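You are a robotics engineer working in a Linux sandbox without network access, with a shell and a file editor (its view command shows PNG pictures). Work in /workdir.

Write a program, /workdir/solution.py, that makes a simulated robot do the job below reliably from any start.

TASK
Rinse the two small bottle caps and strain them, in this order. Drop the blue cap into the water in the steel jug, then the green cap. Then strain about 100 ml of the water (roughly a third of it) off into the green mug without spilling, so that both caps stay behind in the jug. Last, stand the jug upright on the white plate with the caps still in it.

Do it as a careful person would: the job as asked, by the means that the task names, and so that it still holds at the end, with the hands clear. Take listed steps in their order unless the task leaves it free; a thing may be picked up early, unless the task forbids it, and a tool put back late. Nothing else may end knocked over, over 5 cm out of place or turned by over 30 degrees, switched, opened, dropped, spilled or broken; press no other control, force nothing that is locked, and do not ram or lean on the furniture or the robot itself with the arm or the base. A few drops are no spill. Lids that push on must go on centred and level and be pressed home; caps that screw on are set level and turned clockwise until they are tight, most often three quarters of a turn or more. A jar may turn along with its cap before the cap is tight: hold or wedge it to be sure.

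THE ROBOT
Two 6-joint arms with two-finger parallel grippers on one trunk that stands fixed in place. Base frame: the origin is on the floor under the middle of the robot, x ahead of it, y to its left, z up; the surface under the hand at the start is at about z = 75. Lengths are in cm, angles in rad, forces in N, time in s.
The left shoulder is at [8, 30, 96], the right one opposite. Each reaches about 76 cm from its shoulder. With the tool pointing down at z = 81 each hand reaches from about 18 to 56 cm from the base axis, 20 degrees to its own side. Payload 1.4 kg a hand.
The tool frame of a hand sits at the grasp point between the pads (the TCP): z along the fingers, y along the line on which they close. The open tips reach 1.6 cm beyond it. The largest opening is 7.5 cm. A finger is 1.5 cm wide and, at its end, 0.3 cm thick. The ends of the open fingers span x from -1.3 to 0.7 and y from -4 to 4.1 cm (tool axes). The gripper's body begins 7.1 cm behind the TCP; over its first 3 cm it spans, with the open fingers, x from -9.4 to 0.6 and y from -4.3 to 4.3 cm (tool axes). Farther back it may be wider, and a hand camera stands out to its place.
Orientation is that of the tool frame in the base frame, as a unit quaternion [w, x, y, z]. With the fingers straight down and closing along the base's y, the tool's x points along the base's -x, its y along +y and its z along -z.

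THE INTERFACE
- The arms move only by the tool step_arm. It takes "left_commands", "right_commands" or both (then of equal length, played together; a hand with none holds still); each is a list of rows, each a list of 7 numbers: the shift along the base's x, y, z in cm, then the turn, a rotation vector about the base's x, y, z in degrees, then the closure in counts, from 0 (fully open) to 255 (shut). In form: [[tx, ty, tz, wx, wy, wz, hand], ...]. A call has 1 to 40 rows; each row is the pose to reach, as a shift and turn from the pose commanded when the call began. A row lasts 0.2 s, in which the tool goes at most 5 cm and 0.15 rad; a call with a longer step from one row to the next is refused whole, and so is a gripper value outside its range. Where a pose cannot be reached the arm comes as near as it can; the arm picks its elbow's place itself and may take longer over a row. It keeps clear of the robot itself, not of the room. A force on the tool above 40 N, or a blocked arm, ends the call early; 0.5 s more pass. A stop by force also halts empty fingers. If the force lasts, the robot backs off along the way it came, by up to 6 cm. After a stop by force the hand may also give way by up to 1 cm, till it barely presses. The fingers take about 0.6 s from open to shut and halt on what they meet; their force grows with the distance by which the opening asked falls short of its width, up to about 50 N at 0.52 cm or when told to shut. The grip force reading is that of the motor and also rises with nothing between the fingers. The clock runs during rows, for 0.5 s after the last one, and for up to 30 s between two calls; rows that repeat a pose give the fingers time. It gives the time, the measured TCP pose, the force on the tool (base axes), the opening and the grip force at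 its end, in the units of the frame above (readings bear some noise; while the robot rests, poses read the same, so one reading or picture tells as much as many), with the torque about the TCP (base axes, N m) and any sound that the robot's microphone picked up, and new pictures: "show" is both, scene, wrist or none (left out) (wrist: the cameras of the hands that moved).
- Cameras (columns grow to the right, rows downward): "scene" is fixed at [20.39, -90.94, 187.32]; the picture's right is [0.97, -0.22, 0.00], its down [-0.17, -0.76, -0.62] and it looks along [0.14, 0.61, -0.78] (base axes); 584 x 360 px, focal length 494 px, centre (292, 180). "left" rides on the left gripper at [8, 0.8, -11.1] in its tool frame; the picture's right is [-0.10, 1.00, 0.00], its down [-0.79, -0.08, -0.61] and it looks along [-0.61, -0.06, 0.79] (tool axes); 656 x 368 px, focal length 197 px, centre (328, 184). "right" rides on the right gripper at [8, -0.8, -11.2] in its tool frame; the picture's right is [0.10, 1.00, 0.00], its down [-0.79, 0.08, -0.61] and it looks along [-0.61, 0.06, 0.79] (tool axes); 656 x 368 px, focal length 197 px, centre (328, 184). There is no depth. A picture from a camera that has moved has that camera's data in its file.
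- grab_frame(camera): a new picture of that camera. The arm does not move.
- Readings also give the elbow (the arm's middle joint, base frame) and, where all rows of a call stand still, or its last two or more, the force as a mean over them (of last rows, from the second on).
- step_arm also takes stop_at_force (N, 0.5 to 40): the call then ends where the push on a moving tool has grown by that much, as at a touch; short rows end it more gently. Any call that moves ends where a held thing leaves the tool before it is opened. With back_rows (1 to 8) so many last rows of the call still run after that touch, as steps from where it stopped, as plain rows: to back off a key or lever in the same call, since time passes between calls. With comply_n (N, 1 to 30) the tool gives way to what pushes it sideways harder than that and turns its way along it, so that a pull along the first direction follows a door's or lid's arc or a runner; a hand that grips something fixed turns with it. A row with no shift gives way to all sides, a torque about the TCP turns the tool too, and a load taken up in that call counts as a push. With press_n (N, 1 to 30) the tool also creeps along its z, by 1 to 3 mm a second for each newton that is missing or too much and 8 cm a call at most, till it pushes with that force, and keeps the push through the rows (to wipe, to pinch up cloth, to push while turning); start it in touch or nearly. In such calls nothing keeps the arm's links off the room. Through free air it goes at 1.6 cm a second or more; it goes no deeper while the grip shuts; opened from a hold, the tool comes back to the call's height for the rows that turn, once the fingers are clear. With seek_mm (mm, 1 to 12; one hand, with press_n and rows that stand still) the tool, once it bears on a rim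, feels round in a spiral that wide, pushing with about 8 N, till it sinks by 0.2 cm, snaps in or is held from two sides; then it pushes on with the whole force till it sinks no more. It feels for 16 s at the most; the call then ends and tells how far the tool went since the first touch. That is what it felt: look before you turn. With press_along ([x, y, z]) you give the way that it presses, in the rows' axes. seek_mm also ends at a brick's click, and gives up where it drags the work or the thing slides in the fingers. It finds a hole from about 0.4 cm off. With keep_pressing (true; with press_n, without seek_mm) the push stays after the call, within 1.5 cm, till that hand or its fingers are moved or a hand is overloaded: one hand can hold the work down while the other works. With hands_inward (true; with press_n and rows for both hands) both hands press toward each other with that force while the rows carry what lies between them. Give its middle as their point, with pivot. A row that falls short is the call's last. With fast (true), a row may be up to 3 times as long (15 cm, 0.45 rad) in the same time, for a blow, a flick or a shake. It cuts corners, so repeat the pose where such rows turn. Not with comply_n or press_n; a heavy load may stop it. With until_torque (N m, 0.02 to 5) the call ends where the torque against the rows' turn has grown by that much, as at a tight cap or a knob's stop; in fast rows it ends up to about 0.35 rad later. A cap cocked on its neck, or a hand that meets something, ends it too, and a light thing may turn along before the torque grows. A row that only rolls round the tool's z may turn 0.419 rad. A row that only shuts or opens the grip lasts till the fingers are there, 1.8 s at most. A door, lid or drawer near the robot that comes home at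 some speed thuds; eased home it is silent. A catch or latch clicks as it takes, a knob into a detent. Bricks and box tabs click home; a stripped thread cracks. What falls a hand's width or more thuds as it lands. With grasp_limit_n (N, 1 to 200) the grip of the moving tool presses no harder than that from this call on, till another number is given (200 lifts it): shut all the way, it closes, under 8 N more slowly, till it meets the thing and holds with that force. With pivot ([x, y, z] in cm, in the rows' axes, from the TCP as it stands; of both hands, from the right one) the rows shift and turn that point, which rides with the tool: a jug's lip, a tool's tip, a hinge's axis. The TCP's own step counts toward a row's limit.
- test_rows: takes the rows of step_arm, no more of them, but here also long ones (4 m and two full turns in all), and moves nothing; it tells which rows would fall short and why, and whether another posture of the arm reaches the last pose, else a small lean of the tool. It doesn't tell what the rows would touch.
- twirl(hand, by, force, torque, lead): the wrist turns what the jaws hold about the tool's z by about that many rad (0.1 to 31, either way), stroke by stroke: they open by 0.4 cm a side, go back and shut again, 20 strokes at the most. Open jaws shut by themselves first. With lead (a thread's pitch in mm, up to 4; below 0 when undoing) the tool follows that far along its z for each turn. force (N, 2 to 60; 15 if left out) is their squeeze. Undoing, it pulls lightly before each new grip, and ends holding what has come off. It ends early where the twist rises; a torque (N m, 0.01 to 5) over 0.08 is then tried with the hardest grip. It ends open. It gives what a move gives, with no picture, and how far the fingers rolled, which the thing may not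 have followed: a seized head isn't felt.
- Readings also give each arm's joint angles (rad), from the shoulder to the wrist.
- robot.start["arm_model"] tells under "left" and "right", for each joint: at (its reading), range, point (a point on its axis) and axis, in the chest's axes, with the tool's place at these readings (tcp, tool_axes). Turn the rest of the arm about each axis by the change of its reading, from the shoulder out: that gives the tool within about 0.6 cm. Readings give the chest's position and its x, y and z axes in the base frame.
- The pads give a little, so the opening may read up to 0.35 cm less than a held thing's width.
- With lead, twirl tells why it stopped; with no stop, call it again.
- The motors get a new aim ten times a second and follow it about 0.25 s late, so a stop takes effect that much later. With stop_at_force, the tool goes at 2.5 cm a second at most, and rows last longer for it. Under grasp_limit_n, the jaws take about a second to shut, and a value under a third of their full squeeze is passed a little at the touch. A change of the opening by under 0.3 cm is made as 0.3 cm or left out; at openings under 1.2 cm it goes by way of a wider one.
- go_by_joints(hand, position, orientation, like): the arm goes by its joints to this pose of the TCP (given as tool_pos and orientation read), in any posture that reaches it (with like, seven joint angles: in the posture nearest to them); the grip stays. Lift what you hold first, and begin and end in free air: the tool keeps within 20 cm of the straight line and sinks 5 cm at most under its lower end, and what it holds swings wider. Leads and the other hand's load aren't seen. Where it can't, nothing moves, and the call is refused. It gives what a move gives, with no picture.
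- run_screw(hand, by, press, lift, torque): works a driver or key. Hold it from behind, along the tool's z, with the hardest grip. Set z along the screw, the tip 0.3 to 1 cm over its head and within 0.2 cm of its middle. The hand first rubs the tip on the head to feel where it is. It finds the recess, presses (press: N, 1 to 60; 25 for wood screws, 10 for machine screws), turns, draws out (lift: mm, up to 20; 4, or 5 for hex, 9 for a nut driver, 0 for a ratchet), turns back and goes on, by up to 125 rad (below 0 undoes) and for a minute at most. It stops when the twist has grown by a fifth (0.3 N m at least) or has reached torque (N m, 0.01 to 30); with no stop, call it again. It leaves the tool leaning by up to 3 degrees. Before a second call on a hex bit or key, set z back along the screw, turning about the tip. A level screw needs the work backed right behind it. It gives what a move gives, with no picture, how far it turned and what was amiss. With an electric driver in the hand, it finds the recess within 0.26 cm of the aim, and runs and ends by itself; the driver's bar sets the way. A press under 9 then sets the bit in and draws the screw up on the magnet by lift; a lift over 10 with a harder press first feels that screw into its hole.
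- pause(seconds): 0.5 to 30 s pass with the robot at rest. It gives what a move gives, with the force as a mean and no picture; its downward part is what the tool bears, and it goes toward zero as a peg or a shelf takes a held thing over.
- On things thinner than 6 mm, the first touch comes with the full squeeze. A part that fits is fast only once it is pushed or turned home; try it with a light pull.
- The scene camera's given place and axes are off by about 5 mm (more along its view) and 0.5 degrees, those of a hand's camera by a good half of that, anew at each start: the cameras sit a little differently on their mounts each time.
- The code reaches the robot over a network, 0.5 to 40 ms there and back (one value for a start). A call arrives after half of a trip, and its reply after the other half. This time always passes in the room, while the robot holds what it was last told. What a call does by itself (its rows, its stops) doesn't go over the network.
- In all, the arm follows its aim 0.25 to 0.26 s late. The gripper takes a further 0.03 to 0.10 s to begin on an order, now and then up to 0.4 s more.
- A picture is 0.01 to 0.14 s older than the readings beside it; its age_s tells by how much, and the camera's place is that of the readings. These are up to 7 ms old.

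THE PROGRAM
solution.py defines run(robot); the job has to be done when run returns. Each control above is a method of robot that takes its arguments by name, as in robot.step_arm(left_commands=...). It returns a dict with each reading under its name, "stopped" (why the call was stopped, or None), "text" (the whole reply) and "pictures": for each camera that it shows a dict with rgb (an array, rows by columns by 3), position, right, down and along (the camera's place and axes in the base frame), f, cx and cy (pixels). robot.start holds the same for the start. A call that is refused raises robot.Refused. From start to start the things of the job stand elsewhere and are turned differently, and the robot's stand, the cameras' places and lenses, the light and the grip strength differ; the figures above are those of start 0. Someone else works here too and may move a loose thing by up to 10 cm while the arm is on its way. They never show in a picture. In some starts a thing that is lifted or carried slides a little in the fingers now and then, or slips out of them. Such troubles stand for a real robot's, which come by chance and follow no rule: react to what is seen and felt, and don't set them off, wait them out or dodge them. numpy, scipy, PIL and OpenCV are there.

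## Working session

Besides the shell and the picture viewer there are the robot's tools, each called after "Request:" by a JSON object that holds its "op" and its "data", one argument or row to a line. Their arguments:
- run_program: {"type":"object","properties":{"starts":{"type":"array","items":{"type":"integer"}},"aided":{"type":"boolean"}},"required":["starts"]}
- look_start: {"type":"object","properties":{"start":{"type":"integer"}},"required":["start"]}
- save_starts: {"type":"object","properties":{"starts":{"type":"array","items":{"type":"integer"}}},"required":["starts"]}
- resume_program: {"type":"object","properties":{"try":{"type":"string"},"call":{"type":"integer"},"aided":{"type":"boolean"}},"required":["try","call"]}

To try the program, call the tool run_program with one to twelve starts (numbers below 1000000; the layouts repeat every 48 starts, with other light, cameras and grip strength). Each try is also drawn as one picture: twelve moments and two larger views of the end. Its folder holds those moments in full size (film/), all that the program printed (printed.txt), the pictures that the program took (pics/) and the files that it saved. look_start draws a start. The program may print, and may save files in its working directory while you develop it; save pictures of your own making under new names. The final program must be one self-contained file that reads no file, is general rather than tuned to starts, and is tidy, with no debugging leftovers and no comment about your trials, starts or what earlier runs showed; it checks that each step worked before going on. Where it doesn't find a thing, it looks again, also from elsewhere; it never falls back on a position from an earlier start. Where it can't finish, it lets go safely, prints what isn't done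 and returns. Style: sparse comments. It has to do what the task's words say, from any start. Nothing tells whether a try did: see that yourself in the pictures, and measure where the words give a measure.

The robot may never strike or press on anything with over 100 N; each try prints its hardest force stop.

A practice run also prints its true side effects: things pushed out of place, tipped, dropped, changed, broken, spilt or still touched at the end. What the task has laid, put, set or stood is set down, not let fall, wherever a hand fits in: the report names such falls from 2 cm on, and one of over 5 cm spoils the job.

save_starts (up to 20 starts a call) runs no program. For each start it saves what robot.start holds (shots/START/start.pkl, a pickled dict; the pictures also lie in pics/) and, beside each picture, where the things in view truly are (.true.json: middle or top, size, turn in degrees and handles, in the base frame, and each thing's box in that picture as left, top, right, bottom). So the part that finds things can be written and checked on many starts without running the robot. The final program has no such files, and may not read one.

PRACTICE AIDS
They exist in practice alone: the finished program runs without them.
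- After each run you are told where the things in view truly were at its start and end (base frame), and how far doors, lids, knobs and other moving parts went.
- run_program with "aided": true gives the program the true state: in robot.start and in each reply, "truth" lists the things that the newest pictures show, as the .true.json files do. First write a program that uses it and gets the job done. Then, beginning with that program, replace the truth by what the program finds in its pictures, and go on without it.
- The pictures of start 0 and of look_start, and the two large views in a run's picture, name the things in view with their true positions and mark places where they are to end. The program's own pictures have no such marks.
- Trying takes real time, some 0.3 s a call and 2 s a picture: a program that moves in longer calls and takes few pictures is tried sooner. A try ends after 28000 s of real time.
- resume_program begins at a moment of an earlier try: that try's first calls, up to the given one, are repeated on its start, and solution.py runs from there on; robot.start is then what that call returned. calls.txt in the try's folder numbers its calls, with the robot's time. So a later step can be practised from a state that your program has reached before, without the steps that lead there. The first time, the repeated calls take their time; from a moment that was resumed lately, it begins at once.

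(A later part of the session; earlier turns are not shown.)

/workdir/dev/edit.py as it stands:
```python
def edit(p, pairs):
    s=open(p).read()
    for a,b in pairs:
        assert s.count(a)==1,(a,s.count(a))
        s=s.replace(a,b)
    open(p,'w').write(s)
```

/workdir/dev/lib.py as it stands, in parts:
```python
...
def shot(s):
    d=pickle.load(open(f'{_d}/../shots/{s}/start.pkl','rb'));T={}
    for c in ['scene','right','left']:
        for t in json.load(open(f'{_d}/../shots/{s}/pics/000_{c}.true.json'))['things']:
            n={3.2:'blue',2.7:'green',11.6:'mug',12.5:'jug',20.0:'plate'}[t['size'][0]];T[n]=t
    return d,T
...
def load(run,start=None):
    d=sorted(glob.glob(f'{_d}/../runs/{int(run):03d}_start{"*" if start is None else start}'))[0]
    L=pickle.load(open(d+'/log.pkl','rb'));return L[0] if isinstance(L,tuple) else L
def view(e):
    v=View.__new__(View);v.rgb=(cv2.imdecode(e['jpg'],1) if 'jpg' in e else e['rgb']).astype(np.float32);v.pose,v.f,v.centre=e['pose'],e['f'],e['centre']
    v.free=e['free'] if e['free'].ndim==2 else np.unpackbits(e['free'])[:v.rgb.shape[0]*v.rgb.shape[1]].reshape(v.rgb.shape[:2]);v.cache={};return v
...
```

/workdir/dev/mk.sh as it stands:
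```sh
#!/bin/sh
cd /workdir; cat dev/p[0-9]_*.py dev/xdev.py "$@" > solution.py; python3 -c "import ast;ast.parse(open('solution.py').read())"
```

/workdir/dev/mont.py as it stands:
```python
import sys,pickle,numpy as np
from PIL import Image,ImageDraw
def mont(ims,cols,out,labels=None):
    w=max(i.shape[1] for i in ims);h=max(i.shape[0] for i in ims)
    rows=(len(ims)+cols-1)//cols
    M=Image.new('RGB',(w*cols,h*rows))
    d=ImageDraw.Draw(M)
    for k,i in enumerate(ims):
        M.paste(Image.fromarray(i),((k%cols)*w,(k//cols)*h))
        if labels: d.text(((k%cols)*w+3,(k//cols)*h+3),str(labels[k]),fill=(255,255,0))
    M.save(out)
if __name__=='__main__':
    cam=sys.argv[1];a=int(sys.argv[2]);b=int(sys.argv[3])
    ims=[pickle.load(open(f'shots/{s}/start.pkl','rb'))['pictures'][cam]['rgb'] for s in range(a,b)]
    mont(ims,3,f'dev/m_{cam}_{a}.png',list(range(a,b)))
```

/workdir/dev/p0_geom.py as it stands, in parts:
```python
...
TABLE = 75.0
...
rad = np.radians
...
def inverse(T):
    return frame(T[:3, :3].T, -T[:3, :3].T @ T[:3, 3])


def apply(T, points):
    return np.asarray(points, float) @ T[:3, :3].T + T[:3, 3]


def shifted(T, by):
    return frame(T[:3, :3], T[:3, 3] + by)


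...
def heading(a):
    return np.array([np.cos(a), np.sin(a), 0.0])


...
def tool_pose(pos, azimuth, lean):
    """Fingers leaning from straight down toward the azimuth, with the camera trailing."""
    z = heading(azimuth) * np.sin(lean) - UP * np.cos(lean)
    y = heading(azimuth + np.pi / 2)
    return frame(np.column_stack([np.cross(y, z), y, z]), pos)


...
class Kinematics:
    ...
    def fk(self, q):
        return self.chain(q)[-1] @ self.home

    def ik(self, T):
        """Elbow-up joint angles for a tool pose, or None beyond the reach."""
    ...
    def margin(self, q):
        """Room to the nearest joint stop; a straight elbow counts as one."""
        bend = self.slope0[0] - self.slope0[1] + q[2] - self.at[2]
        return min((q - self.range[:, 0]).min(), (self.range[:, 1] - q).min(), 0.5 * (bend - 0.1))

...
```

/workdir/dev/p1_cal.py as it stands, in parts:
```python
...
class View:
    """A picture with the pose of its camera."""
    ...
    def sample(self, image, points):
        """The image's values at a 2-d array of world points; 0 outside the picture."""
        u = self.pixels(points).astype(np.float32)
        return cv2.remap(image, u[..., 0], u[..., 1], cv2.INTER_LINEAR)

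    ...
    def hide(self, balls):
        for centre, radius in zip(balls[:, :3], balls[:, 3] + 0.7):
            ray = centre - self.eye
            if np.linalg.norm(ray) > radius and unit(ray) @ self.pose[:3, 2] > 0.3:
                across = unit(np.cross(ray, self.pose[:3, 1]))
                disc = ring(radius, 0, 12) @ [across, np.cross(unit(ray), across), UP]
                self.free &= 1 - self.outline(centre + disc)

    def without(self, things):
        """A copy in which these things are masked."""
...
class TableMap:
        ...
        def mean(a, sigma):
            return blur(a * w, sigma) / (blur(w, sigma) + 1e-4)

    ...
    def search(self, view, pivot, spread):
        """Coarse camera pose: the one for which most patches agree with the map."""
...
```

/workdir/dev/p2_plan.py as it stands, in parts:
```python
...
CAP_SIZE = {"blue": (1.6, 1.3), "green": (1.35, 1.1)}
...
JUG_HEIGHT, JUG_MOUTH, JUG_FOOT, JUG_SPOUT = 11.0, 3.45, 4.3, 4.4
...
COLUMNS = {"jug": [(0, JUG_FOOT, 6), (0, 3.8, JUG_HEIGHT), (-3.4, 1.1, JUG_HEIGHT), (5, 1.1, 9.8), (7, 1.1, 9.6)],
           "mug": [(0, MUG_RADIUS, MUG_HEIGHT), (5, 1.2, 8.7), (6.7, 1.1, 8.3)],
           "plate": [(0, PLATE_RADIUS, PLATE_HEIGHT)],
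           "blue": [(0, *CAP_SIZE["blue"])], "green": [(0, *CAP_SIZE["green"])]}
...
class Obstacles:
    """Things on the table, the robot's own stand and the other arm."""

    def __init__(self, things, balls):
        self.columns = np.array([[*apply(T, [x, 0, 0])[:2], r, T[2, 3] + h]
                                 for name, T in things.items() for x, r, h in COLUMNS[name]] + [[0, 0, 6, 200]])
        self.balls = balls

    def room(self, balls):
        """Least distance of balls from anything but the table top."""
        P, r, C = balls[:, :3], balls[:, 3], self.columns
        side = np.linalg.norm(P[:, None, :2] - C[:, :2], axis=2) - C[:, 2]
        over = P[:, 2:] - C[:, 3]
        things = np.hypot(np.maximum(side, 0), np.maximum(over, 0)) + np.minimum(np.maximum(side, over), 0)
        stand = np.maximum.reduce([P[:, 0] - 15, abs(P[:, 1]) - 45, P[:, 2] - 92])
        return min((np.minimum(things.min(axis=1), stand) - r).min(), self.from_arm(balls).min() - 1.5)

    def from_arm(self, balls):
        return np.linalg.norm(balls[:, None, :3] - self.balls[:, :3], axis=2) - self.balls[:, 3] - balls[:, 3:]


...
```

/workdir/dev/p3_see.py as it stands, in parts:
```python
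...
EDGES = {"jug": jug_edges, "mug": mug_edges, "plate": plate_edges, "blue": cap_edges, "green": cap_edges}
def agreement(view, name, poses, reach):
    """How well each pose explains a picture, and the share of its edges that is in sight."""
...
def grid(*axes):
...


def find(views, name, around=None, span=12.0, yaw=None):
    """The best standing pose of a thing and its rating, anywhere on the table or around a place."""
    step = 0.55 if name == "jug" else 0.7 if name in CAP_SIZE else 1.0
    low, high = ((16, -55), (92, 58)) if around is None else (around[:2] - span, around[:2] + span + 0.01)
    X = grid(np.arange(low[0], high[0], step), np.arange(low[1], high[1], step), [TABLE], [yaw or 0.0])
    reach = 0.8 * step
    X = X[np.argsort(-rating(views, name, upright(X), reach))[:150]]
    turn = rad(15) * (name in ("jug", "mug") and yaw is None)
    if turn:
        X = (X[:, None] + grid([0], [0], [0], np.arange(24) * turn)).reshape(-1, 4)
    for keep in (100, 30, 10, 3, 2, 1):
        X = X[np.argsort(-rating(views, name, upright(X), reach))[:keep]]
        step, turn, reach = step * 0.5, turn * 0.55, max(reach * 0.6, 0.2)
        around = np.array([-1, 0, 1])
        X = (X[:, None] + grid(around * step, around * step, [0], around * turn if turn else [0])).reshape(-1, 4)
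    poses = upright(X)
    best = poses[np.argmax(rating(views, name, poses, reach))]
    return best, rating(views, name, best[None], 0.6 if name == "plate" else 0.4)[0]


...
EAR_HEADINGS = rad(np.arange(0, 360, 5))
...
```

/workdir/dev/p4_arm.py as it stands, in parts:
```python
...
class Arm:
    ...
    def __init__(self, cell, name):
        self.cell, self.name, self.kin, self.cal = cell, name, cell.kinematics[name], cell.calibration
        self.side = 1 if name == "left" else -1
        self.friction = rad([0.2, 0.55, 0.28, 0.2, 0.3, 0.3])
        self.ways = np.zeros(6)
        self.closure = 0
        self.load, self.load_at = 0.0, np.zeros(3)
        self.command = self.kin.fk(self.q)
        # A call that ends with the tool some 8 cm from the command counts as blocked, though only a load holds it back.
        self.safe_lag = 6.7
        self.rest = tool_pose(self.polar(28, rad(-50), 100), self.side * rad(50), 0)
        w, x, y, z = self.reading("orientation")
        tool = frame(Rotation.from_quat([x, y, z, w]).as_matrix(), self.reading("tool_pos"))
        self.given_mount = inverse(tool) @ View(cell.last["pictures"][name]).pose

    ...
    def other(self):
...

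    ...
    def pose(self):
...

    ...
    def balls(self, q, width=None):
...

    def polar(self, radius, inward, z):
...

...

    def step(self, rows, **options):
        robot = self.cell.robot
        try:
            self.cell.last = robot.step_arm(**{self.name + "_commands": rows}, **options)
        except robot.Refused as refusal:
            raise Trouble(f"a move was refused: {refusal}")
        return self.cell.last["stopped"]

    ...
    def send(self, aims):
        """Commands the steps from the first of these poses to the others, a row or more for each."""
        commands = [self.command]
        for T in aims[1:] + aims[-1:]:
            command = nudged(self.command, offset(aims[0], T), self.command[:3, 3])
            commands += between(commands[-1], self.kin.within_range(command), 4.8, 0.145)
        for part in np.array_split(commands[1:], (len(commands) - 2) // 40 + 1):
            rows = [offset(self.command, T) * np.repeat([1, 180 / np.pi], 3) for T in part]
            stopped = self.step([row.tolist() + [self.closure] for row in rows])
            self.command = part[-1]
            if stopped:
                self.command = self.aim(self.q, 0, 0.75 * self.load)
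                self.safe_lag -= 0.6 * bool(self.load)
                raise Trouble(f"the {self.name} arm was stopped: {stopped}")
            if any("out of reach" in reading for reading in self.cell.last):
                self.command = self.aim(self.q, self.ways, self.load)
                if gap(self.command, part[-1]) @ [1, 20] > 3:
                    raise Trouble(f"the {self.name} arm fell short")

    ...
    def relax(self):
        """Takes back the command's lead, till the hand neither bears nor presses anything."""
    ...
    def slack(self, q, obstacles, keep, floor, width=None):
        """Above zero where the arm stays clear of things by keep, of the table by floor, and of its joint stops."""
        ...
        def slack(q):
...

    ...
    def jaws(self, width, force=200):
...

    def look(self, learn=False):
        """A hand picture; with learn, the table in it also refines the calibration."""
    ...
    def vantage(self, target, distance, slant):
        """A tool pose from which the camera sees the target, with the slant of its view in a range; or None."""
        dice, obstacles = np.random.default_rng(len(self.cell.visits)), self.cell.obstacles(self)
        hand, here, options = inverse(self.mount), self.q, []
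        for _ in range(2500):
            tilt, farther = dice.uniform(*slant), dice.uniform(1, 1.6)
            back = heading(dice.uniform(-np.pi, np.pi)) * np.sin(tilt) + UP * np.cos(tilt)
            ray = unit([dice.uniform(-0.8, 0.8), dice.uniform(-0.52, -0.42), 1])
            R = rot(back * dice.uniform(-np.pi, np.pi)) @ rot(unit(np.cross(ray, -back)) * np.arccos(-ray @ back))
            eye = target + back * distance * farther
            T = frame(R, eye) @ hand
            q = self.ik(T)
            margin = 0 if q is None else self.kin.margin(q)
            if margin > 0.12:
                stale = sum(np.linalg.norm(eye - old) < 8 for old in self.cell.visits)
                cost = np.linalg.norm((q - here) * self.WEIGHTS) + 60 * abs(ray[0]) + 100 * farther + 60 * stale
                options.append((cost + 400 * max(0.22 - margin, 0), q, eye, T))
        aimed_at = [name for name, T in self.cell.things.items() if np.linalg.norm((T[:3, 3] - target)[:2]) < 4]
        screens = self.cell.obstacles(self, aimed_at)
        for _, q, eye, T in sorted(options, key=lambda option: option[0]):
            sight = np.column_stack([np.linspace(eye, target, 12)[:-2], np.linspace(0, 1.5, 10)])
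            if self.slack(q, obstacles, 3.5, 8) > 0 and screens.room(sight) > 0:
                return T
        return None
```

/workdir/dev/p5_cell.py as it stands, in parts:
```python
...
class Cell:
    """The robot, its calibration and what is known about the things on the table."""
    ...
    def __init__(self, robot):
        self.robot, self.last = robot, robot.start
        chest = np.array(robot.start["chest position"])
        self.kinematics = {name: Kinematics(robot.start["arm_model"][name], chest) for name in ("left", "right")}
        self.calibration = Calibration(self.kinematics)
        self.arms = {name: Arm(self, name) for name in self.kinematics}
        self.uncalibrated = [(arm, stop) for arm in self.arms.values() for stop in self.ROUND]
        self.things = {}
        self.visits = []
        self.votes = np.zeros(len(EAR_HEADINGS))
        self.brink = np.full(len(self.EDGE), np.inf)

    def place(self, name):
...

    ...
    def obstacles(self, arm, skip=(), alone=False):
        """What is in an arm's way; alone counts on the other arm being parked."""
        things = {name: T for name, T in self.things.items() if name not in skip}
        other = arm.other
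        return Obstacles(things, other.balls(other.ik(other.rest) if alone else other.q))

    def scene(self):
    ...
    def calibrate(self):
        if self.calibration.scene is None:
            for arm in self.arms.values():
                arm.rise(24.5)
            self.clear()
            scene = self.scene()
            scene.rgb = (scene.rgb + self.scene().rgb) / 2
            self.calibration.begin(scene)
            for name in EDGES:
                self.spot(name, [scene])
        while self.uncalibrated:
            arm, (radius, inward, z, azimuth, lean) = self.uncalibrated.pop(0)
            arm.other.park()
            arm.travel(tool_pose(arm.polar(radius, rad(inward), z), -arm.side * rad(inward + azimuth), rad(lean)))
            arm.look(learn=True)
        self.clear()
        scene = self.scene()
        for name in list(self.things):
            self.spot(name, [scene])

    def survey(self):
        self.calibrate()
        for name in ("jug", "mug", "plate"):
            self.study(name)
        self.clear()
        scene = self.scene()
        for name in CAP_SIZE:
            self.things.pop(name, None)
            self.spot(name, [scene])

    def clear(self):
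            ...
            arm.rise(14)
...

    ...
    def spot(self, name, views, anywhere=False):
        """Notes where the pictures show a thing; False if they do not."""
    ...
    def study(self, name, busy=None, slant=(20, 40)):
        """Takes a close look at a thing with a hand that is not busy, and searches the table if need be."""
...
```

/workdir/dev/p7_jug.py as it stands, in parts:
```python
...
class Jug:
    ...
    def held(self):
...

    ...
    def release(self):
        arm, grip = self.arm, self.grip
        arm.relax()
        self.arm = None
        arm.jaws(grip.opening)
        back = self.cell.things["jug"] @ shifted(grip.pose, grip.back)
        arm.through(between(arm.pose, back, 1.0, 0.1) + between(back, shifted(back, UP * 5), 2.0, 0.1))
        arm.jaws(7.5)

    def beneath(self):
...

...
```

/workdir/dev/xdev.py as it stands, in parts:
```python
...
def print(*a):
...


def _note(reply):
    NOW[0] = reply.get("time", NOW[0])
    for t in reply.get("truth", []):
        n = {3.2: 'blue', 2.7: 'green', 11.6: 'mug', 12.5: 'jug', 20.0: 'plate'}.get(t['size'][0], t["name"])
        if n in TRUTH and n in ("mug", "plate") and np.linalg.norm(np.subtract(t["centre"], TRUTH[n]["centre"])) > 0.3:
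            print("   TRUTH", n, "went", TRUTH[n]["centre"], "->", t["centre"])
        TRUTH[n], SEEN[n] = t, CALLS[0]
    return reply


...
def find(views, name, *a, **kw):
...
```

```bash
cd /workdir; cat dev/t89.py dev/v.py dev/vf.py; python dev/v.py 35:32 "[55,56,57,58,59,60]" 3
```

```text
import sys;sys.path.insert(0,'dev')
from lib import *
d=sys.argv[1]; lo,hi=eval(sys.argv[2])
LOG,M=pickle.load(open(d+'/log.pkl','rb'))
S=pickle.load(open(d+'/s1.pkl','rb'))
K=kins(S['start'])
np.set_printoptions(precision=3)
for m in M:
    if lo<=m['call']<=hi: print(m['call'],m['arm'][0],'q',m['q'],'cmd-q',None if m['cmd'] is None else np.round(np.degrees(m['cmd']-m['q']),1),'ways',np.round(m['ways'],1),'F',m['force'],'m %.2f'%K[m['arm']].margin(m['q']), np.round(K[m['arm']].fk(m['q'])[:3,3],1))
for n in ('s1','s2','s9'):
    S=pickle.load(open(d+'/%s.pkl'%n,'rb')); print(n,{h:np.round(np.degrees(a['friction']),2) for h,a in S['arms'].items()})
import sys;sys.path.insert(0,'dev')
from lib import *
L=load(*sys.argv[1].split(':'))
sel=eval(sys.argv[2]) if len(sys.argv)>2 else range(len(L))
mont([np.clip(view(L[i]).rgb*1.3,0,255).astype(np.uint8) for i in sel],int(sys.argv[3]) if len(sys.argv)>3 else 3,'dev/v.png',[f"{i} {L[i]['tag']} call {L[i]['calls']}" for i in sel])
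import sys;sys.path.insert(0,'dev')
from lib import *
L=load(*sys.argv[1].split(':'));ims=[];lab=[]
for i in eval(sys.argv[2]):
    e=L[i];v=view(e);im=np.clip(v.rgb*1.35,0,255).astype(np.uint8);im[v.free==0]=im[v.free==0]*[.8,.6,.6]
    im=cv2.resize(im,(656,368)) if im.shape[1]==656 else cv2.copyMakeBorder(im,0,8,0,72,0)
    t=''
    for n in e['notes']:
        name='jug' if n[0]=='held' else n[0]
        if name in EDGES:
            T=n[1];t+=' %s %.2f'%(n[0],n[2])
            for ed in EDGES[name](name,apply(inverse(T),v.eye)[None]):
                for u in v.pixels(apply(T,ed[3].reshape(-1,3))): cv2.circle(im,tuple(int(round(a)) for a in np.clip(u,-9,9999)),1,(255,0,0) if name!='mug' else (255,255,0),-1)
    ims.append(im);lab.append(f"{i} {e['tag']} call {e['calls']}"+t)
mont(ims,int(sys.argv[3]) if len(sys.argv)>3 else 3,'dev/v.png',lab)
```

View /workdir/dev/v.png

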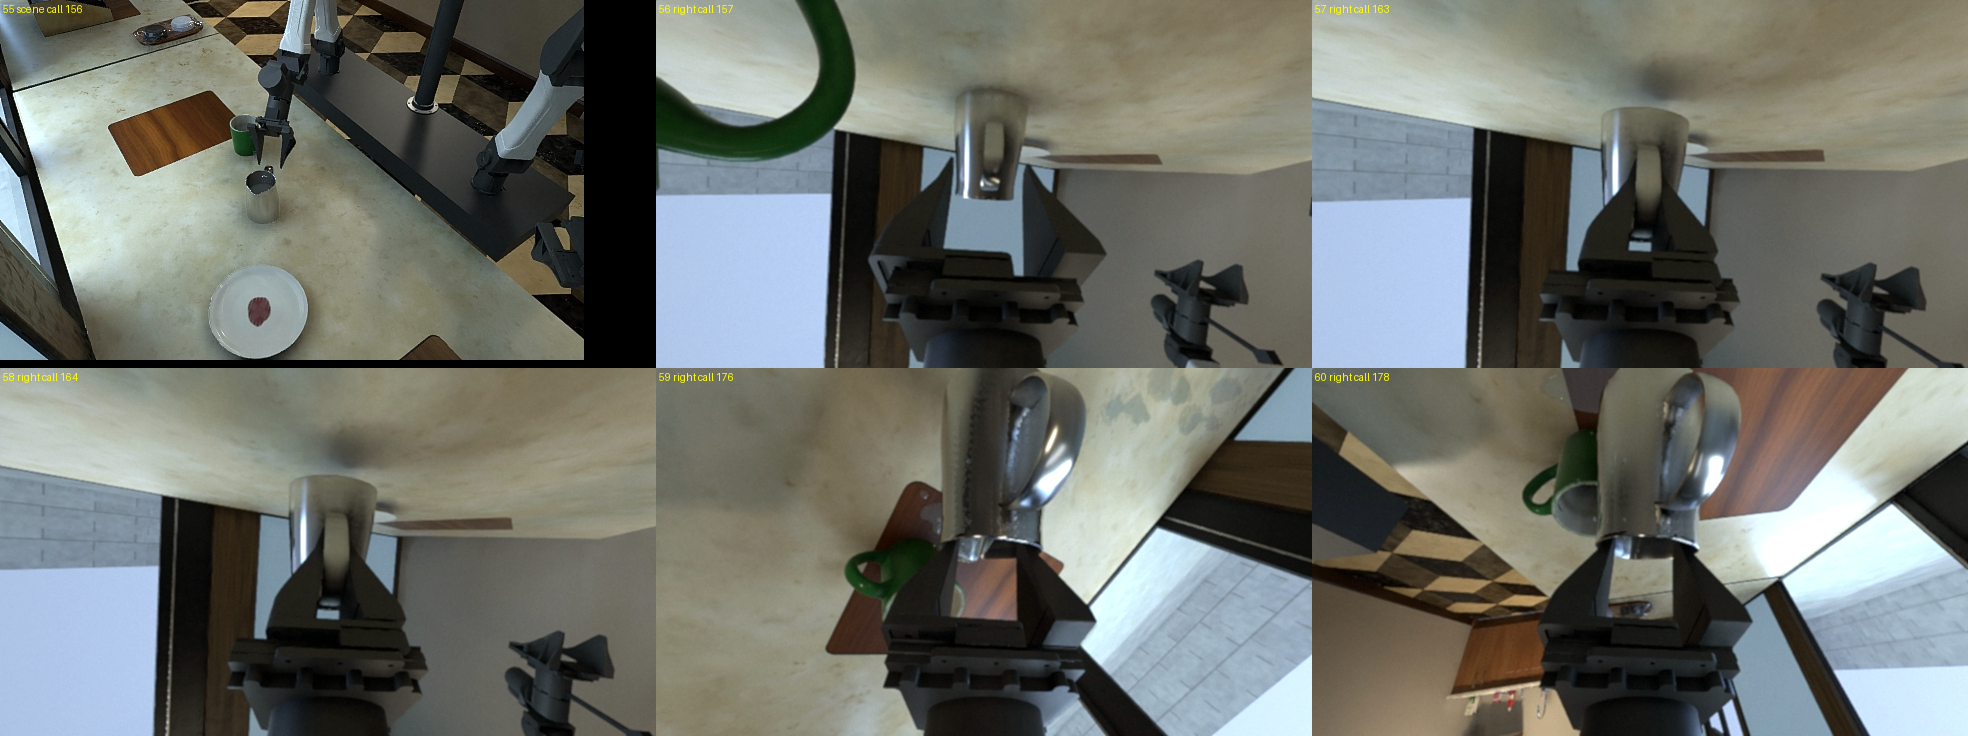

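```bash
cd /workdir; ls runs/035_start32 runs/035_start32/film | head -50; python - <<'E'
import sys;sys.path.insert(0,'dev')
from lib import *
LOG,M=pickle.load(open('runs/035_start32/log.pkl','rb'))
for m in M:
    if 158<=m['call']<=176: print(m['call'],m['width'],m['load'])
for e in LOG[56:61]: print(e['calls'],e['truth']['jug'],e['truth']['mug']['centre'], e['things']['mug'][:3,3])
E
grep -h "left the tool" runs/*/log.txt runs/*/printed.txt | sort | uniq | cut -c1-150 | head -20
```

```text
runs/035_start32:
calls.txt
film
film.png
log.pkl
log.txt
pics
printed.txt
s1.pkl
s2.pkl
solution.py

runs/035_start32/film:
00_0s.png
01_17s.png
02_60s.png
03_84s.png
04_114s.png
05_153s.png
06_177s.png
07_222s.png
08_265s.png
09_311s.png
10_417s.png
11_449s.png
158 5.49 0.0
159 5.49 0.0
160 1.22 0.0
161 1.22 0.48
162 1.22 0.48
165 0.0 0.48
166 0.0 0.0
167 0.0 0.0
168 0.0 0.0
169 0.0 0.0
170 4.04 0.0
171 4.51 0.0
172 4.51 0.0
173 4.51 0.0
174 4.53 0.0
175 4.53 0.0
157 {'name': 'steel milk jug', 'centre': [47.5, -0.8, 80.5], 'size': [12.5, 8.6, 11.0], 'yaw': -137.0, 'tilt': 0, 'foot_top_z': [75.0, 86.0], 'handles': [[43.1, -5.0, 82.0]]} [40.7, -20.9, 79.7] [ 40.2  -23.55  75.  ]
163 {'name': 'steel milk jug', 'centre': [47.3, -0.7, 83.9], 'size': [12.5, 8.6, 11.0], 'yaw': -137.0, 'tilt': 1, 'foot_top_z': [78.3, 89.5], 'handles': [[42.9, -4.9, 85.4]]} [40.7, -20.9, 79.7] [ 40.2  -23.55  75.  ]
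164 {'name': 'steel milk jug', 'centre': [47.3, -0.7, 83.9], 'size': [12.5, 8.6, 11.0], 'yaw': -137.0, 'tilt': 1, 'foot_top_z': [78.3, 89.5], 'handles': [[42.9, -4.9, 85.4]]} [40.7, -20.9, 79.7] [ 40.2  -23.55  75.  ]
176 {'name': 'steel milk jug', 'centre': [38.5, -24.7, 87.0], 'size': [12.5, 8.6, 11.0], 'yaw': 131.0, 'tilt': 54, 'foot_top_z': [77.8, 96.1], 'handles': [[36.2, -23.0, 92.5]]} [39.4, -39.2, 79.7] [ 40.2  -23.55  75.  ]
178 {'name': 'steel milk jug', 'centre': [42.8, -35.6, 87.3], 'size': [12.5, 8.6, 11.0], 'yaw': 74.0, 'tilt': 23, 'foot_top_z': [79.5, 95.1], 'handles': [[44.1, -30.7, 91.1]]} [35.3, -42.4, 79.8] [ 40.36 -40.58  75.  ]
165    [ None stopped in row 10 (right hand): the held thing left the tool; the commanded pose is now the measured one ]
165   386s 1299r    [ None stopped in row 10 (right hand): the held thing left the tool; the commanded pose is now the measured one ]
165   386s 1299r trouble: the right arm was stopped: stopped in row 10 (right hand): the held thing left the tool; the commanded pose is now the measu
165 trouble: the right arm was stopped: stopped in row 10 (right hand): the held thing left the tool; the commanded pose is now the measured one
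```

```bash
cd /workdir; cat > dev/t92.py <<'E'
import sys;sys.path.insert(0,'dev')
from lib import *
class R: pass
pts=grid(np.arange(30,66,2.5),np.arange(-30,36,2.5),[76,84])
C=[(28,-50,100),(28,-70,100),(28,-90,100),(28,-110,100),(22,-50,104),(22,-80,104),(22,-110,104),(36,-90,98),(44,-90,96),(28,-25,100)]
print(C)
for s in range(36):
    d,T=shot(s); r=R(); r.start=d; cell=Cell(r)
    out=[]
    arm=cell.arms['left' if d['pictures']['scene']['position'][1]>0 else 'right']
    for rr,a,z in C:
        P=tool_pose(arm.polar(rr,rad(a),z),-arm.side*rad(a),0); q=arm.ik(P)
        v=View(d['pictures']['scene']); inside=v.sample(v.free,pts[None])[0]>0
        if q is None or arm.kin.margin(q)<0.05: out.append(np.nan); continue
        v.hide(arm.balls(q)); out.append(1-(v.sample(v.free,pts[None])[0][inside]>0).mean())
    print(s,np.round(d['pictures']['scene']['position']),np.array(out))
print(arm.kin.range)
E
python dev/t92.py; cat dev/t86.py
```

```text
[(28, -50, 100), (28, -70, 100), (28, -90, 100), (28, -110, 100), (22, -50, 104), (22, -80, 104), (22, -110, 104), (36, -90, 98), (44, -90, 96), (28, -25, 100)]
0 [ 20. -91. 187.] [0.05 0.   0.   0.    nan  nan  nan 0.    nan 0.33]
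1 [ 67.  55. 151.] [ 0.  0.  0.  0. nan nan nan  0. nan  0.]
2 [ 78. -51. 158.] [ 0.  0.  0.  0. nan nan nan  0. nan  0.]
3 [ 76. -71. 192.] [ 0.  0.  0.  0. nan nan nan  0. nan  0.]
4 [ 80.  37. 165.] [ 0.  0.  0.  0. nan nan nan  0. nan  0.]
5 [ 84.  46. 158.] [ 0.  0.  0.  0. nan nan nan  0. nan  0.]
6 [ 88. -43. 152.] [ 0.  0.  0.  0. nan nan nan  0. nan  0.]
7 [ 80.  47. 155.] [ 0.  0.  0.  0. nan nan nan  0. nan  0.]
8 [ 29. -55. 160.] [0.   0.   0.   0.    nan  nan  nan 0.    nan 0.15]
9 [ 79. -45. 155.] [ 0.  0.  0.  0. nan nan nan  0. nan  0.]
10 [ 77. -26. 168.] [ 0.  0.  0.  0. nan nan nan  0. nan  0.]
11 [ 95. -22. 161.] [ 0.  0.  0.  0. nan nan nan  0. nan  0.]
12 [ 92.  73. 141.] [ 0.  0.  0.  0. nan nan nan  0. nan  0.]
13 [ 42. -47. 167.] [ 0.  0.  0.  0. nan nan nan  0. nan  0.]
14 [ 73. -43. 161.] [ 0.  0.  0.  0. nan nan nan  0. nan  0.]
15 [ 84. -42. 153.] [ 0.  0.  0.  0. nan nan nan  0. nan  0.]
16 [ 67. -51. 163.] [ 0.  0.  0.  0. nan nan nan  0. nan  0.]
17 [ 33. -44. 171.] [ 0.  0.  0.  0. nan nan nan  0. nan  0.]
18 [ 87. -48. 154.] [ 0.  0.  0.  0. nan nan nan  0. nan  0.]
19 [ 80. -26. 168.] [ 0.  0.  0.  0. nan nan nan  0. nan  0.]
20 [ 72.  65. 160.] [ 0.  0.  0.  0. nan nan nan  0. nan  0.]
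21 [-15.  75. 187.] [0.28 0.11 0.01 0.    nan  nan  nan 0.    nan 0.43]
22 [ 69.  68. 148.] [ 0.  0.  0.  0. nan nan nan  0. nan  0.]
23 [ 92.  68. 144.] [ 0.  0.  0.  0. nan nan nan  0. nan  0.]
24 [ 76. -35. 164.] [ 0.  0.  0.  0. nan nan nan  0. nan  0.]
25 [ 74.  47. 157.] [ 0.  0.  0.  0. nan nan nan  0. nan  0.]
26 [ 70.  46. 165.] [ 0.  0.  0.  0. nan nan nan  0. nan  0.]
27 [ 74. -48. 156.] [ 0.  0.  0.  0. nan nan nan  0. nan  0.]
28 [ -5. 101. 157.] [0.8  0.69 0.06 0.    nan  nan  nan 0.03  nan 0.45]
29 [ 85.  36. 164.] [ 0.  0.  0.  0. nan nan nan  0. nan  0.]
30 [ 55.  66. 146.] [0.   0.   0.   0.    nan  nan  nan 0.    nan 0.01]
31 [ 44.  49. 169.] [ 0.  0.  0.  0. nan nan nan  0. nan  0.]
32 [ 77.  57. 152.] [ 0.  0.  0.  0. nan nan nan  0. nan  0.]
33 [ 76.  64. 139.] [ 0.  0.  0.  0. nan nan nan  0. nan  0.]
34 [ 77. -47. 165.] [ 0.  0.  0.  0. nan nan nan  0. nan  0.]
35 [  9.  77. 139.] [0.89 0.76 0.   0.    nan  nan  nan 0.    nan 0.49]
[[-2.58  3.02]
 [-1.54  2.06]
 [ 0.03  3.05]
 [-1.54  1.54]
 [ 0.03  3.11]
 [-2.06  2.06]]
import sys;sys.path.insert(0,'dev')
from lib import *
import lib
def find2(views, name, around=None, span=12.0, yaw=None, step=1.0, first=40, reach0=0.8, keeps=(30, 12, 6, 3, 2, 1)):
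    low, high = ((16, -55), (92, 58)) if around is None else (around[:2] - span, around[:2] + span + 0.01)
    X = grid(np.arange(low[0], high[0], step), np.arange(low[1], high[1], step), [TABLE], [yaw or 0.0])
    reach = reach0
    X = X[np.argsort(-rating(views, name, upright(X), reach))[:first]]
    turn = rad(15) * (name in ("jug", "mug") and yaw is None)
    if turn:
        X = (X[:, None] + grid([0], [0], [0], np.arange(24) * turn)).reshape(-1, 4)
    for keep in keeps:
        X = X[np.argsort(-rating(views, name, upright(X), reach))[:keep]]
        step, turn, reach = step * 0.5, turn * 0.55, max(reach * 0.6, 0.2)
        around = np.array([-1, 0, 1])
        X = (X[:, None] + grid(around * step, around * step, [0], around * turn if turn else [0])).reshape(-1, 4)
    poses = upright(X)
    best = poses[np.argmax(rating(views, name, poses, reach))]
    return best, rating(views, name, best[None], 0.6 if name == "plate" else 0.4)[0]
part=int(sys.argv[1]);variants=eval(sys.argv[2]);dice=np.random.default_rng(1)
res={k:[] for k in range(len(variants))};tm={k:0 for k in res};n=0
for d in sorted(glob.glob('runs/02[016]_*')+glob.glob('runs/03[1-9]_*'))[part::2]:
    try: L=pickle.load(open(d+'/log.pkl','rb'))[0]
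    except Exception: continue
    for i,e in enumerate(L):
        ns=[x for x in e['notes'] if x[0]=='jug']
        if not ns or 'jug' not in e['truth'] or 'plate' not in e['things'] or 'mug' not in e['things'] or e['truth']['jug']['tilt']>0 or e['truth']['jug']['centre'][2]>81.2: continue
        if e['tag']=='scene' and i%3: continue
        t=e['truth']['jug'];off=e['things']['mug'][:2,3]-(np.array(e['truth']['mug']['centre'])-heading(rad(e['truth']['mug']['yaw']))*1.85)[:2]
        if np.linalg.norm(off)>2.5: continue
        T=standing((np.array(t['centre'])-heading(rad(t['yaw']))*1.85)[:2]+off,rad(t['yaw']))
        v=view(e).without({'mug':e['things']['mug']});Tn,sn,h=find_near([v],'jug',T)
        if h>0.05 or sn<0.5: continue
        for rep in range(4):
          ar=T[:3,3]+dice.uniform(-7,7,3)
          for k,kw in enumerate(variants):
            t0=time.time();P,s=find2([v],'jug',ar,**kw);tm[k]+=time.time()-t0
            dd,a=gap(P,Tn)
            if k==len(variants)-1 and (dd>0.8 or a>rad(15)): print(d,i,"%.1f %.0f s %.2f near %.2f"%(dd,np.degrees(a),s,sn))
            res[k].append((e['tag']=='scene',dd>0.8,a>rad(15),s,sn))
for k in res:
    r=np.array(res[k],float)
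    for sc in (0,1):
        x=r[r[:,0]==sc];print(variants[k],'scene' if sc else 'hand',len(x),'wrong place',int(x[:,1].sum()),'wrong yaw',int((x[:,2]*(1-x[:,1])).sum()),'accepted wrong',int(((x[:,1]+x[:,2]>0)&(x[:,3]>0.5)).sum()),'%.3fs'%(tm[k]/len(r)))
```

```bash
cd /workdir; cat > dev/t93.py <<'E'
import sys;sys.path.insert(0,'dev')
from lib import *
class R: pass
def cell_of(d,name='s1'):
    S=pickle.load(open(d+'/%s.pkl'%name,'rb')); st=int(d.split('start')[-1])%48
    r=R(); r.start={**shot(st)[0],**S['start']}; r.start['pictures']['scene']=shot(st)[0]['pictures']['scene']
    cell=Cell(r); cell.calibration.x=S['cal']['x']
    return cell,S
if __name__=='__main__':
  for d in (sorted(glob.glob('runs/035_*'))+sorted(glob.glob('runs/033_*')))[int(sys.argv[1])::2]:
    L,M=pickle.load(open(d+'/log.pkl','rb')); cell,S=cell_of(d)
    views=[]
    for e in L[:19]:
        v=view(e)
        if e['tag']=='scene':
            v.pose=S['cal']['scene']['pose']
            if e is not L[18]: continue
        else:
            m=[m for m in M if m['arm']==e['tag'] and m['call']<e['calls']][-1]; a=cell.arms[e['tag']]
            v.pose=a.fk(m['q'],m['ways'])@a.mount
        views.append(v)
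    out=d[5:]
    for name in ('jug','mug','plate','blue','green'):
        t0=time.time(); T,s=find(views,name); t0=time.time()-t0
        t=L[18]['truth'].get(name)
        c=np.array(t['centre'])-heading(rad(t['yaw']))*(1.85 if name in('jug','mug') else 0)
        T2,s2=find([v.without({name:T}) for v in views],name)
        out+=' | %s %.2f err %.1f next %.2f %.0fs'%(name,s,np.linalg.norm((T[:3,3]-c)[:2]),s2,t0)
    print(out,flush=True)
E
(OMP_NUM_THREADS=1 python dev/t93.py 0 > /tmp/a0.txt 2>&1 & OMP_NUM_THREADS=1 python dev/t93.py 1 > /tmp/a1.txt 2>&1; wait); cat /tmp/a0.txt /tmp/a1.txt
```

```text
035_start11 | jug 0.75 err 0.6 next 0.36 7s | mug 0.61 err 0.7 next 0.09 2s | plate 0.77 err 0.6 next 0.71 1s | blue 0.80 err 0.4 next 0.05 1s | green 0.86 err 0.8 next 0.28 1s
035_start24 | jug 0.76 err 0.4 next 0.35 6s | mug 0.47 err 0.4 next 0.07 2s | plate 0.85 err 0.4 next 0.34 1s | blue 0.83 err 0.3 next 0.09 1s | green 0.84 err 0.2 next 0.26 1s
035_start27 | jug 0.72 err 0.6 next 0.34 7s | mug 0.51 err 0.8 next 0.07 2s | plate 0.85 err 0.6 next 0.58 1s | blue 0.80 err 0.4 next 0.06 1s | green 0.82 err 0.4 next 0.26 1s
035_start29 | jug 0.75 err 0.3 next 0.37 7s | mug 0.54 err 0.5 next 0.07 2s | plate 0.77 err 0.3 next 0.61 1s | blue 0.82 err 0.3 next 0.05 1s | green 0.83 err 0.5 next 0.27 1s
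035_start34 | jug 0.80 err 0.5 next 0.37 6s | mug 0.56 err 0.5 next 0.07 2s | plate 0.89 err 0.7 next 0.64 1s | blue 0.80 err 0.5 next 0.03 1s | green 0.86 err 0.4 next 0.27 1s
035_start5 | jug 0.80 err 0.2 next 0.37 7s | mug 0.55 err 0.2 next 0.07 2s | plate 0.78 err 0.2 next 0.74 1s | blue 0.80 err 0.1 next 0.02 1s | green 0.82 err 0.3 next 0.26 1s
033_start10 | jug 0.75 err 1.3 next 0.37 7s | mug 0.47 err 1.1 next 0.06 2s | plate 0.87 err 1.6 next 0.34 1s | blue 0.54 err 1.6 next 0.04 1s | green 0.76 err 1.0 next 0.24 1s
033_start15 | jug 0.77 err 0.6 next 0.44 7s | mug 0.52 err 0.4 next 0.07 2s | plate 0.89 err 0.9 next 0.40 1s | blue 0.82 err 0.7 next 0.02 1s | green 0.84 err 0.4 next 0.26 1s
033_start18 | jug 0.73 err 0.5 next 0.34 6s | mug 0.52 err 0.6 next 0.07 2s | plate 0.73 err 0.5 next 0.56 1s | blue 0.74 err 0.5 next 0.07 1s | green 0.80 err 0.5 next 0.31 1s
033_start20 | jug 0.77 err 1.1 next 0.40 6s | mug 0.52 err 1.1 next 0.06 2s | plate 0.85 err 1.0 next 0.61 1s | blue 0.74 err 0.7 next 0.03 1s | green 0.71 err 0.9 next 0.29 1s
033_start22 | jug 0.76 err 1.4 next 0.36 6s | mug 0.55 err 1.4 next 0.07 2s | plate 0.84 err 1.3 next 0.66 1s | blue 0.77 err 1.4 next 0.06 1s | green 0.81 err 1.5 next 0.26 1s
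033_start5 | jug 0.81 err 0.1 next 0.38 6s | mug 0.55 err 0.2 next 0.07 2s | plate 0.78 err 0.1 next 0.72 1s | blue 0.81 err 0.2 next 0.02 1s | green 0.81 err 0.3 next 0.25 1s
035_start15 | jug 0.76 err 0.7 next 0.40 6s | mug 0.51 err 0.4 next 0.07 2s | plate 0.89 err 0.8 next 0.38 1s | blue 0.83 err 0.7 next 0.02 1s | green 0.84 err 0.4 next 0.25 1s
035_start25 | jug 0.75 err 0.4 next 0.35 6s | mug 0.50 err 0.6 next 0.07 2s | plate 0.88 err 0.5 next 0.73 1s | blue 0.80 err 0.3 next 0.05 1s | green 0.84 err 0.5 next 0.23 1s
035_start28 | jug 0.76 err 1.1 next 0.34 7s | mug 0.55 err 1.2 next 0.07 2s | plate 0.82 err 1.2 next 0.22 1s | blue 0.85 err 0.9 next 0.06 1s | green 0.86 err 0.9 next 0.32 1s
035_start32 | jug 0.76 err 0.9 next 0.36 7s | mug 0.47 err 1.0 next 0.08 2s | plate 0.83 err 1.0 next 0.68 1s | blue 0.72 err 0.7 next 0.03 1s | green 0.81 err 0.8 next 0.28 1s
035_start35 | jug 0.74 err 0.9 next 0.38 7s | mug 0.53 err 1.1 next 0.07 2s | plate 0.85 err 1.2 next 0.29 1s | blue 0.80 err 0.8 next 0.10 1s | green 0.86 err 0.7 next 0.32 1s
035_start9 | jug 0.81 err 1.3 next 0.38 7s | mug 0.43 err 1.0 next 0.04 2s | plate 0.89 err 1.3 next 0.34 1s | blue 0.62 err 1.3 next 0.04 1s | green 0.79 err 1.2 next 0.21 1s
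033_start14 | jug 0.76 err 0.7 next 0.41 7s | mug 0.49 err 0.8 next 0.06 2s | plate 0.84 err 0.9 next 0.44 1s | blue 0.71 err 0.9 next 0.07 1s | green 0.78 err 0.8 next 0.29 1s
033_start16 | jug 0.76 err 1.4 next 0.37 7s | mug 0.49 err 1.3 next 0.08 2s | plate 0.84 err 2.0 next 0.56 1s | blue 0.72 err 1.6 next 0.04 1s | green 0.77 err 1.2 next 0.27 1s
033_start19 | jug 0.74 err 0.7 next 0.34 6s | mug 0.55 err 0.8 next 0.07 2s | plate 0.87 err 0.6 next 0.21 1s | blue 0.81 err 0.7 next 0.07 1s | green 0.86 err 0.7 next 0.27 1s
033_start21 | jug 0.72 err 0.8 next 0.38 6s | mug 0.49 err 1.0 next 0.07 2s | plate 0.84 err 0.5 next 0.42 1s | blue 0.83 err 0.4 next 0.06 1s | green 0.84 err 0.7 next 0.19 1s
033_start4 | jug 0.78 err 1.1 next 0.37 6s | mug 0.52 err 1.2 next 0.07 3s | plate 0.76 err 1.1 next 0.68 1s | blue 0.85 err 1.2 next 0.05 1s | green 0.85 err 1.2 next 0.24 1s
033_start6 | jug 0.71 err 0.9 next 0.41 6s | mug 0.50 err 0.8 next 0.08 2s | plate 0.85 err 0.8 next 0.50 1s | blue 0.76 err 0.9 next 0.05 1s | green 0.79 err 0.9 next 0.27 1s
```

```bash
cd /workdir; cat > dev/t94.py <<'E'
import sys;sys.path.insert(0,'dev')
from lib import *
from t93 import cell_of
for d in ['runs/035_start5','runs/035_start25','runs/035_start11','runs/035_start32','runs/035_start28']:
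    L,M=pickle.load(open(d+'/log.pkl','rb')); cell,S=cell_of(d)
    views=[]
    for e in L[:19]:
        v=view(e)
        if e['tag']=='scene':
            v.pose=S['cal']['scene']['pose']
            if e is not L[18]: continue
        else:
            m=[m for m in M if m['arm']==e['tag'] and m['call']<e['calls']][-1]; a=cell.arms[e['tag']]
            v.pose=a.fk(m['q'],m['ways'])@a.mount
        views.append(v)
    for name in ('plate','jug','mug','green','blue'):
        T,s=find(views,name)
        V=[v.without({name:T}) for v in views]
        T2,s2=find(V,name)
        seen=lambda V,T:sum(agreement(v,name,T[None],0.4)[1][0] for v in V)
        print(d,name,T[:2,3],'%.2f seen %.1f'%(s,seen(views,T)),T2[:2,3],'%.2f seen %.1f'%(s2,seen(V,T2)))
E
python dev/t94.py
```

```text
runs/035_start5 plate [66.41  6.62] 0.78 seen 9.2 [64.73  7.77] 0.74 seen 1.4
runs/035_start5 jug [40.32 -7.08] 0.80 seen 7.9 [ 91.88 -42.25] 0.37 seen 2.0
runs/035_start5 mug [ 46.75 -28.66] 0.55 seen 8.5 [ 25.36 -17.64] 0.07 seen 7.3
runs/035_start5 green [ 26.28 -15.06] 0.82 seen 8.2 [ 44.65 -27.61] 0.26 seen 7.8
runs/035_start5 blue [32.09  5.99] 0.80 seen 9.8 [ 89.41 -42.77] 0.02 seen 5.0
runs/035_start25 plate [59.36 16.66] 0.88 seen 10.0 [57.91 17.09] 0.73 seen 1.4
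runs/035_start25 jug [43.93 -5.58] 0.75 seen 7.9 [ 92.42 -54.28] 0.35 seen 2.5
runs/035_start25 mug [ 47.39 -23.09] 0.50 seen 9.8 [ 29.12 -14.58] 0.07 seen 8.0
runs/035_start25 green [ 30.67 -12.33] 0.84 seen 8.4 [ 45.09 -23.4 ] 0.23 seen 9.9
runs/035_start25 blue [36.91  8.72] 0.80 seen 8.9 [16.51 -2.05] 0.05 seen 5.5
runs/035_start11 plate [47.52 31.14] 0.77 seen 8.6 [46.02 30.19] 0.71 seen 1.2
runs/035_start11 jug [44.17  5.43] 0.75 seen 7.7 [ 18.96 -39.11] 0.36 seen 5.1
runs/035_start11 mug [ 67.42 -13.09] 0.61 seen 9.2 [ 41.73 -11.95] 0.09 seen 8.9
runs/035_start11 green [ 38.9  -11.97] 0.86 seen 9.5 [ 65.19 -13.69] 0.28 seen 9.8
runs/035_start11 blue [28.52  7.25] 0.80 seen 9.4 [17.51  0.43] 0.05 seen 5.3
runs/035_start32 plate [63.19 22.14] 0.83 seen 9.8 [61.47 22.22] 0.68 seen 1.3
runs/035_start32 jug [46.74 -1.09] 0.76 seen 8.7 [ 92.37 -49.97] 0.36 seen 2.8
runs/035_start32 mug [ 48.95 -28.19] 0.47 seen 10.0 [ 30.7  -10.12] 0.08 seen 9.0
runs/035_start32 green [ 33.22 -11.67] 0.81 seen 9.5 [ 46.82 -27.61] 0.28 seen 10.6
runs/035_start32 blue [39.59  9.26] 0.72 seen 8.4 [45.87 -7.3 ] 0.03 seen 9.1
runs/035_start28 plate [62.61 29.39] 0.82 seen 8.8 [61.19 28.94] 0.22 seen 0.6
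runs/035_start28 jug [48.6  -3.26] 0.76 seen 7.4 [ 22.01 -39.75] 0.34 seen 4.4
runs/035_start28 mug [ 53.3  -20.81] 0.55 seen 9.2 [34.97 -9.36] 0.07 seen 8.4
runs/035_start28 green [34.06 -6.78] 0.86 seen 9.5 [ 51.1  -20.28] 0.32 seen 9.2
runs/035_start28 blue [40.29 14.11] 0.85 seen 8.7 [15.42  0.  ] 0.06 seen 4.5
```

```bash
cd /workdir; cat > /tmp/e.py <<'E'
import sys;sys.path.insert(0,'dev')
from edit import edit
edit('dev/p3_see.py',[
('''    """The best standing pose of a thing and its rating, anywhere on the table or around a place."""''',
 '''    """The best standing pose of a thing and its rating, anywhere within reach or around a place."""'''),
('''    reach = 0.8 * step
''','''    if around is None:
        X = X[np.hypot(X[:, 0] - 8, abs(X[:, 1]) - 30) < 75]
    reach = 0.8 * step
'''),
])
edit('dev/p2_plan.py',[
('''    """Things on the table, the robot's own stand and the other arm."""

    def __init__(self, things, balls):
        self.columns = np.array([[*apply(T, [x, 0, 0])[:2], r, T[2, 3] + h]
                                 for name, T in things.items() for x, r, h in COLUMNS[name]] + [[0, 0, 6, 200]])
''','''    """Things on the table, the robot's own stand and the other arm; with blind, tall things may be anywhere."""

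    def __init__(self, things, balls, blind):
        columns = [[*apply(T, [x, 0, 0])[:2], r, T[2, 3] + h] for name, T in things.items() for x, r, h in COLUMNS[name]]
        self.columns = np.array(columns + [[0, 0, 6, 200]] + [[0, 0, 200, TABLE + JUG_HEIGHT - 2]] * blind)
'''),
])
edit('dev/p4_arm.py',[
('''        self.rest = tool_pose(self.polar(28, rad(-50), 100), self.side * rad(50), 0)
''','''        self.rest = min((tool_pose(self.polar(28, -a, 100), self.side * a, 0) for a in rad([50, 75, 100])), key=self.shade)
'''),
('''    def step(self, rows, **options):
''','''    def shade(self, T):
        """How much of the work area the arm hides from the scene camera in this pose."""
        view = View(self.cell.last["pictures"]["scene"])
        view.hide(self.balls(self.ik(T)))
        area = grid(np.arange(30, 66, 2.5), np.arange(-30, 36, 2.5), [TABLE, TABLE + 9])
        return view.sample(1 - view.free, area[None]).sum() // 20

    def step(self, rows, **options):
'''),
('''            if stopped:
                self.command''','''            if stopped:
                self.load *= "left the tool" not in stopped
                self.command'''),
('''self.slack(q, obstacles, 3.5, 8) > 0''','''self.slack(q, obstacles, 3.5, JUG_HEIGHT + 0.5) > 0'''),
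])
edit('dev/p5_cell.py',[
('''        self.things = {}
        self.visits = []
        self.votes = np.zeros(len(EAR_HEADINGS))
''','''        self.album, self.visits = [], []
        self.forget()

    def forget(self):
        self.things = {}
        self.votes = np.zeros(len(EAR_HEADINGS))
'''),
('''        other = arm.other
        return Obstacles(things, other.balls(other.ik(other.rest) if alone else other.q))
''','''        other, blind = arm.other, "jug" not in self.things or "mug" not in self.things
        return Obstacles(things, other.balls(other.ik(other.rest) if alone else other.q), blind)
'''),
('''            arm.look(learn=True)
        self.clear()
        scene = self.scene()
        for name in list(self.things):
            self.spot(name, [scene])

    def survey(self):
        self.calibrate()
        for name in ("jug", "mug", "plate"):
            self.study(name)
        self.clear()
        scene = self.scene()
        for name in CAP_SIZE:
            self.things.pop(name, None)
            self.spot(name, [scene])
''','''            self.album.append((arm.look(learn=True), arm, arm.q, arm.ways))
        self.clear()

    def survey(self):
        """Finds the things in all the pictures of the calibration at once, or else by a search."""
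        self.calibrate()
        views = [self.scene()]
        for view, arm, q, ways in self.album:
            view.pose = arm.fk(q, ways) @ arm.mount
            views.append(view)
        self.forget()
        for name in EDGES:
            if not self.spot(name, views):
                self.spot(name, views[:1])
                if name not in CAP_SIZE:
                    self.study(name)
'''),
])
edit('dev/p7_jug.py',[
('''        arm, grip = self.arm, self.grip
        arm.relax()
        self.arm = None
        arm.jaws(grip.opening)
        back = self.cell.things["jug"] @ shifted(grip.pose, grip.back)
''','''        """Opens the hand and backs it off the jug. One that has slipped out is taken to stand beneath the hand."""
        arm, grip, J = self.arm, self.grip, self.cell.things["jug"]
        arm.relax()
        if not self.held():
            J = self.cell.things["jug"] = arm.pose @ inverse(grip.pose)
            self.cell.things["jug"] = self.beneath()
        self.arm = None
        arm.jaws(grip.opening)
        back = J @ shifted(grip.pose, grip.back)
'''),
])
edit('dev/xdev.py',[("""get(t['size'][0], t["name"])""","""get(t.get('size', [0])[0], t["name"])""")])
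E
python /tmp/e.py; sed -n 1,60p dev/p5_cell.py; cat runs/035_start32/film.png > /dev/null
```

```text
# ---------------------------------------------------------------- the workplace

class Cell:
    """The robot, its calibration and what is known about the things on the table."""
    # Radius, inward angle, height, azimuth from the radius and lean of the poses that calibrate an arm.
    ROUND = [(42, -5, 94, 80, 25), (44, 30, 94, -90, -15), (48, 10, 99, -30, 25), (48, 40, 94, 70, 25),
             (44, 50, 96, 100, -15), (34, 15, 94, 100, -15), (34, 30, 94, -10, 25), (34, 5, 94, -100, -15)]
    SWEEP = [(40, 0), (58, 25), (58, -22), (36, -30), (36, 30), (66, 0), (26, 0), (52, 45), (52, -45)]
    SURE = {"blue": 0.35, "green": 0.35, "mug": 0.2, "plate": 0.5, "jug": 0.5}
    # The table's near edge may face any of these ways.
    EDGE = np.array([heading(a) for a in rad(np.arange(-40, 41, 10))])
    HEIGHT = {"blue": 1, "green": 1, "mug": 6, "plate": 1, "jug": 9}

    def __init__(self, robot):
        self.robot, self.last = robot, robot.start
        chest = np.array(robot.start["chest position"])
        self.kinematics = {name: Kinematics(robot.start["arm_model"][name], chest) for name in ("left", "right")}
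        self.calibration = Calibration(self.kinematics)
        self.arms = {name: Arm(self, name) for name in self.kinematics}
        self.uncalibrated = [(arm, stop) for arm in self.arms.values() for stop in self.ROUND]
        self.album, self.visits = [], []
        self.forget()

    def forget(self):
        self.things = {}
        self.votes = np.zeros(len(EAR_HEADINGS))
        self.brink = np.full(len(self.EDGE), np.inf)

    def place(self, name):
        return self.things[name][:3, 3]

    def note(self, name, T, views):
        if name == "mug":
            # From some sides the mug hides its handle, so the pictures of it are pooled.
            stayed = name in self.things and gap(T, self.things[name])[0] < 3
            self.votes = self.votes * (0.7 if stayed else 0.05) + sum(ear_votes(view, T) for view in views)
            T = standing(T[:3, 3], EAR_HEADINGS[np.argmax(self.votes)])
        self.things[name] = T
        self.brink = np.minimum(self.brink, self.EDGE @ T[:3, 3] - min(COLUMNS[name][0][1], 6))

    def supports(self, point, radius):
        """Whether the table is sure to be under a disc, judged by where things have stood."""
        return (self.EDGE @ point - radius > self.brink).all()

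    def obstacles(self, arm, skip=(), alone=False):
        """What is in an arm's way; alone counts on the other arm being parked."""
        things = {name: T for name, T in self.things.items() if name not in skip}
        other, blind = arm.other, "jug" not in self.things or "mug" not in self.things
        return Obstacles(things, other.balls(other.ik(other.rest) if alone else other.q), blind)

    def scene(self):
        view = View(self.robot.grab_frame(camera="scene")["pictures"]["scene"])
        if self.calibration.scene is not None:
            view.pose = self.calibration.scene.pose
        for arm in self.arms.values():
            view.hide(arm.balls(arm.q))
        return view
```

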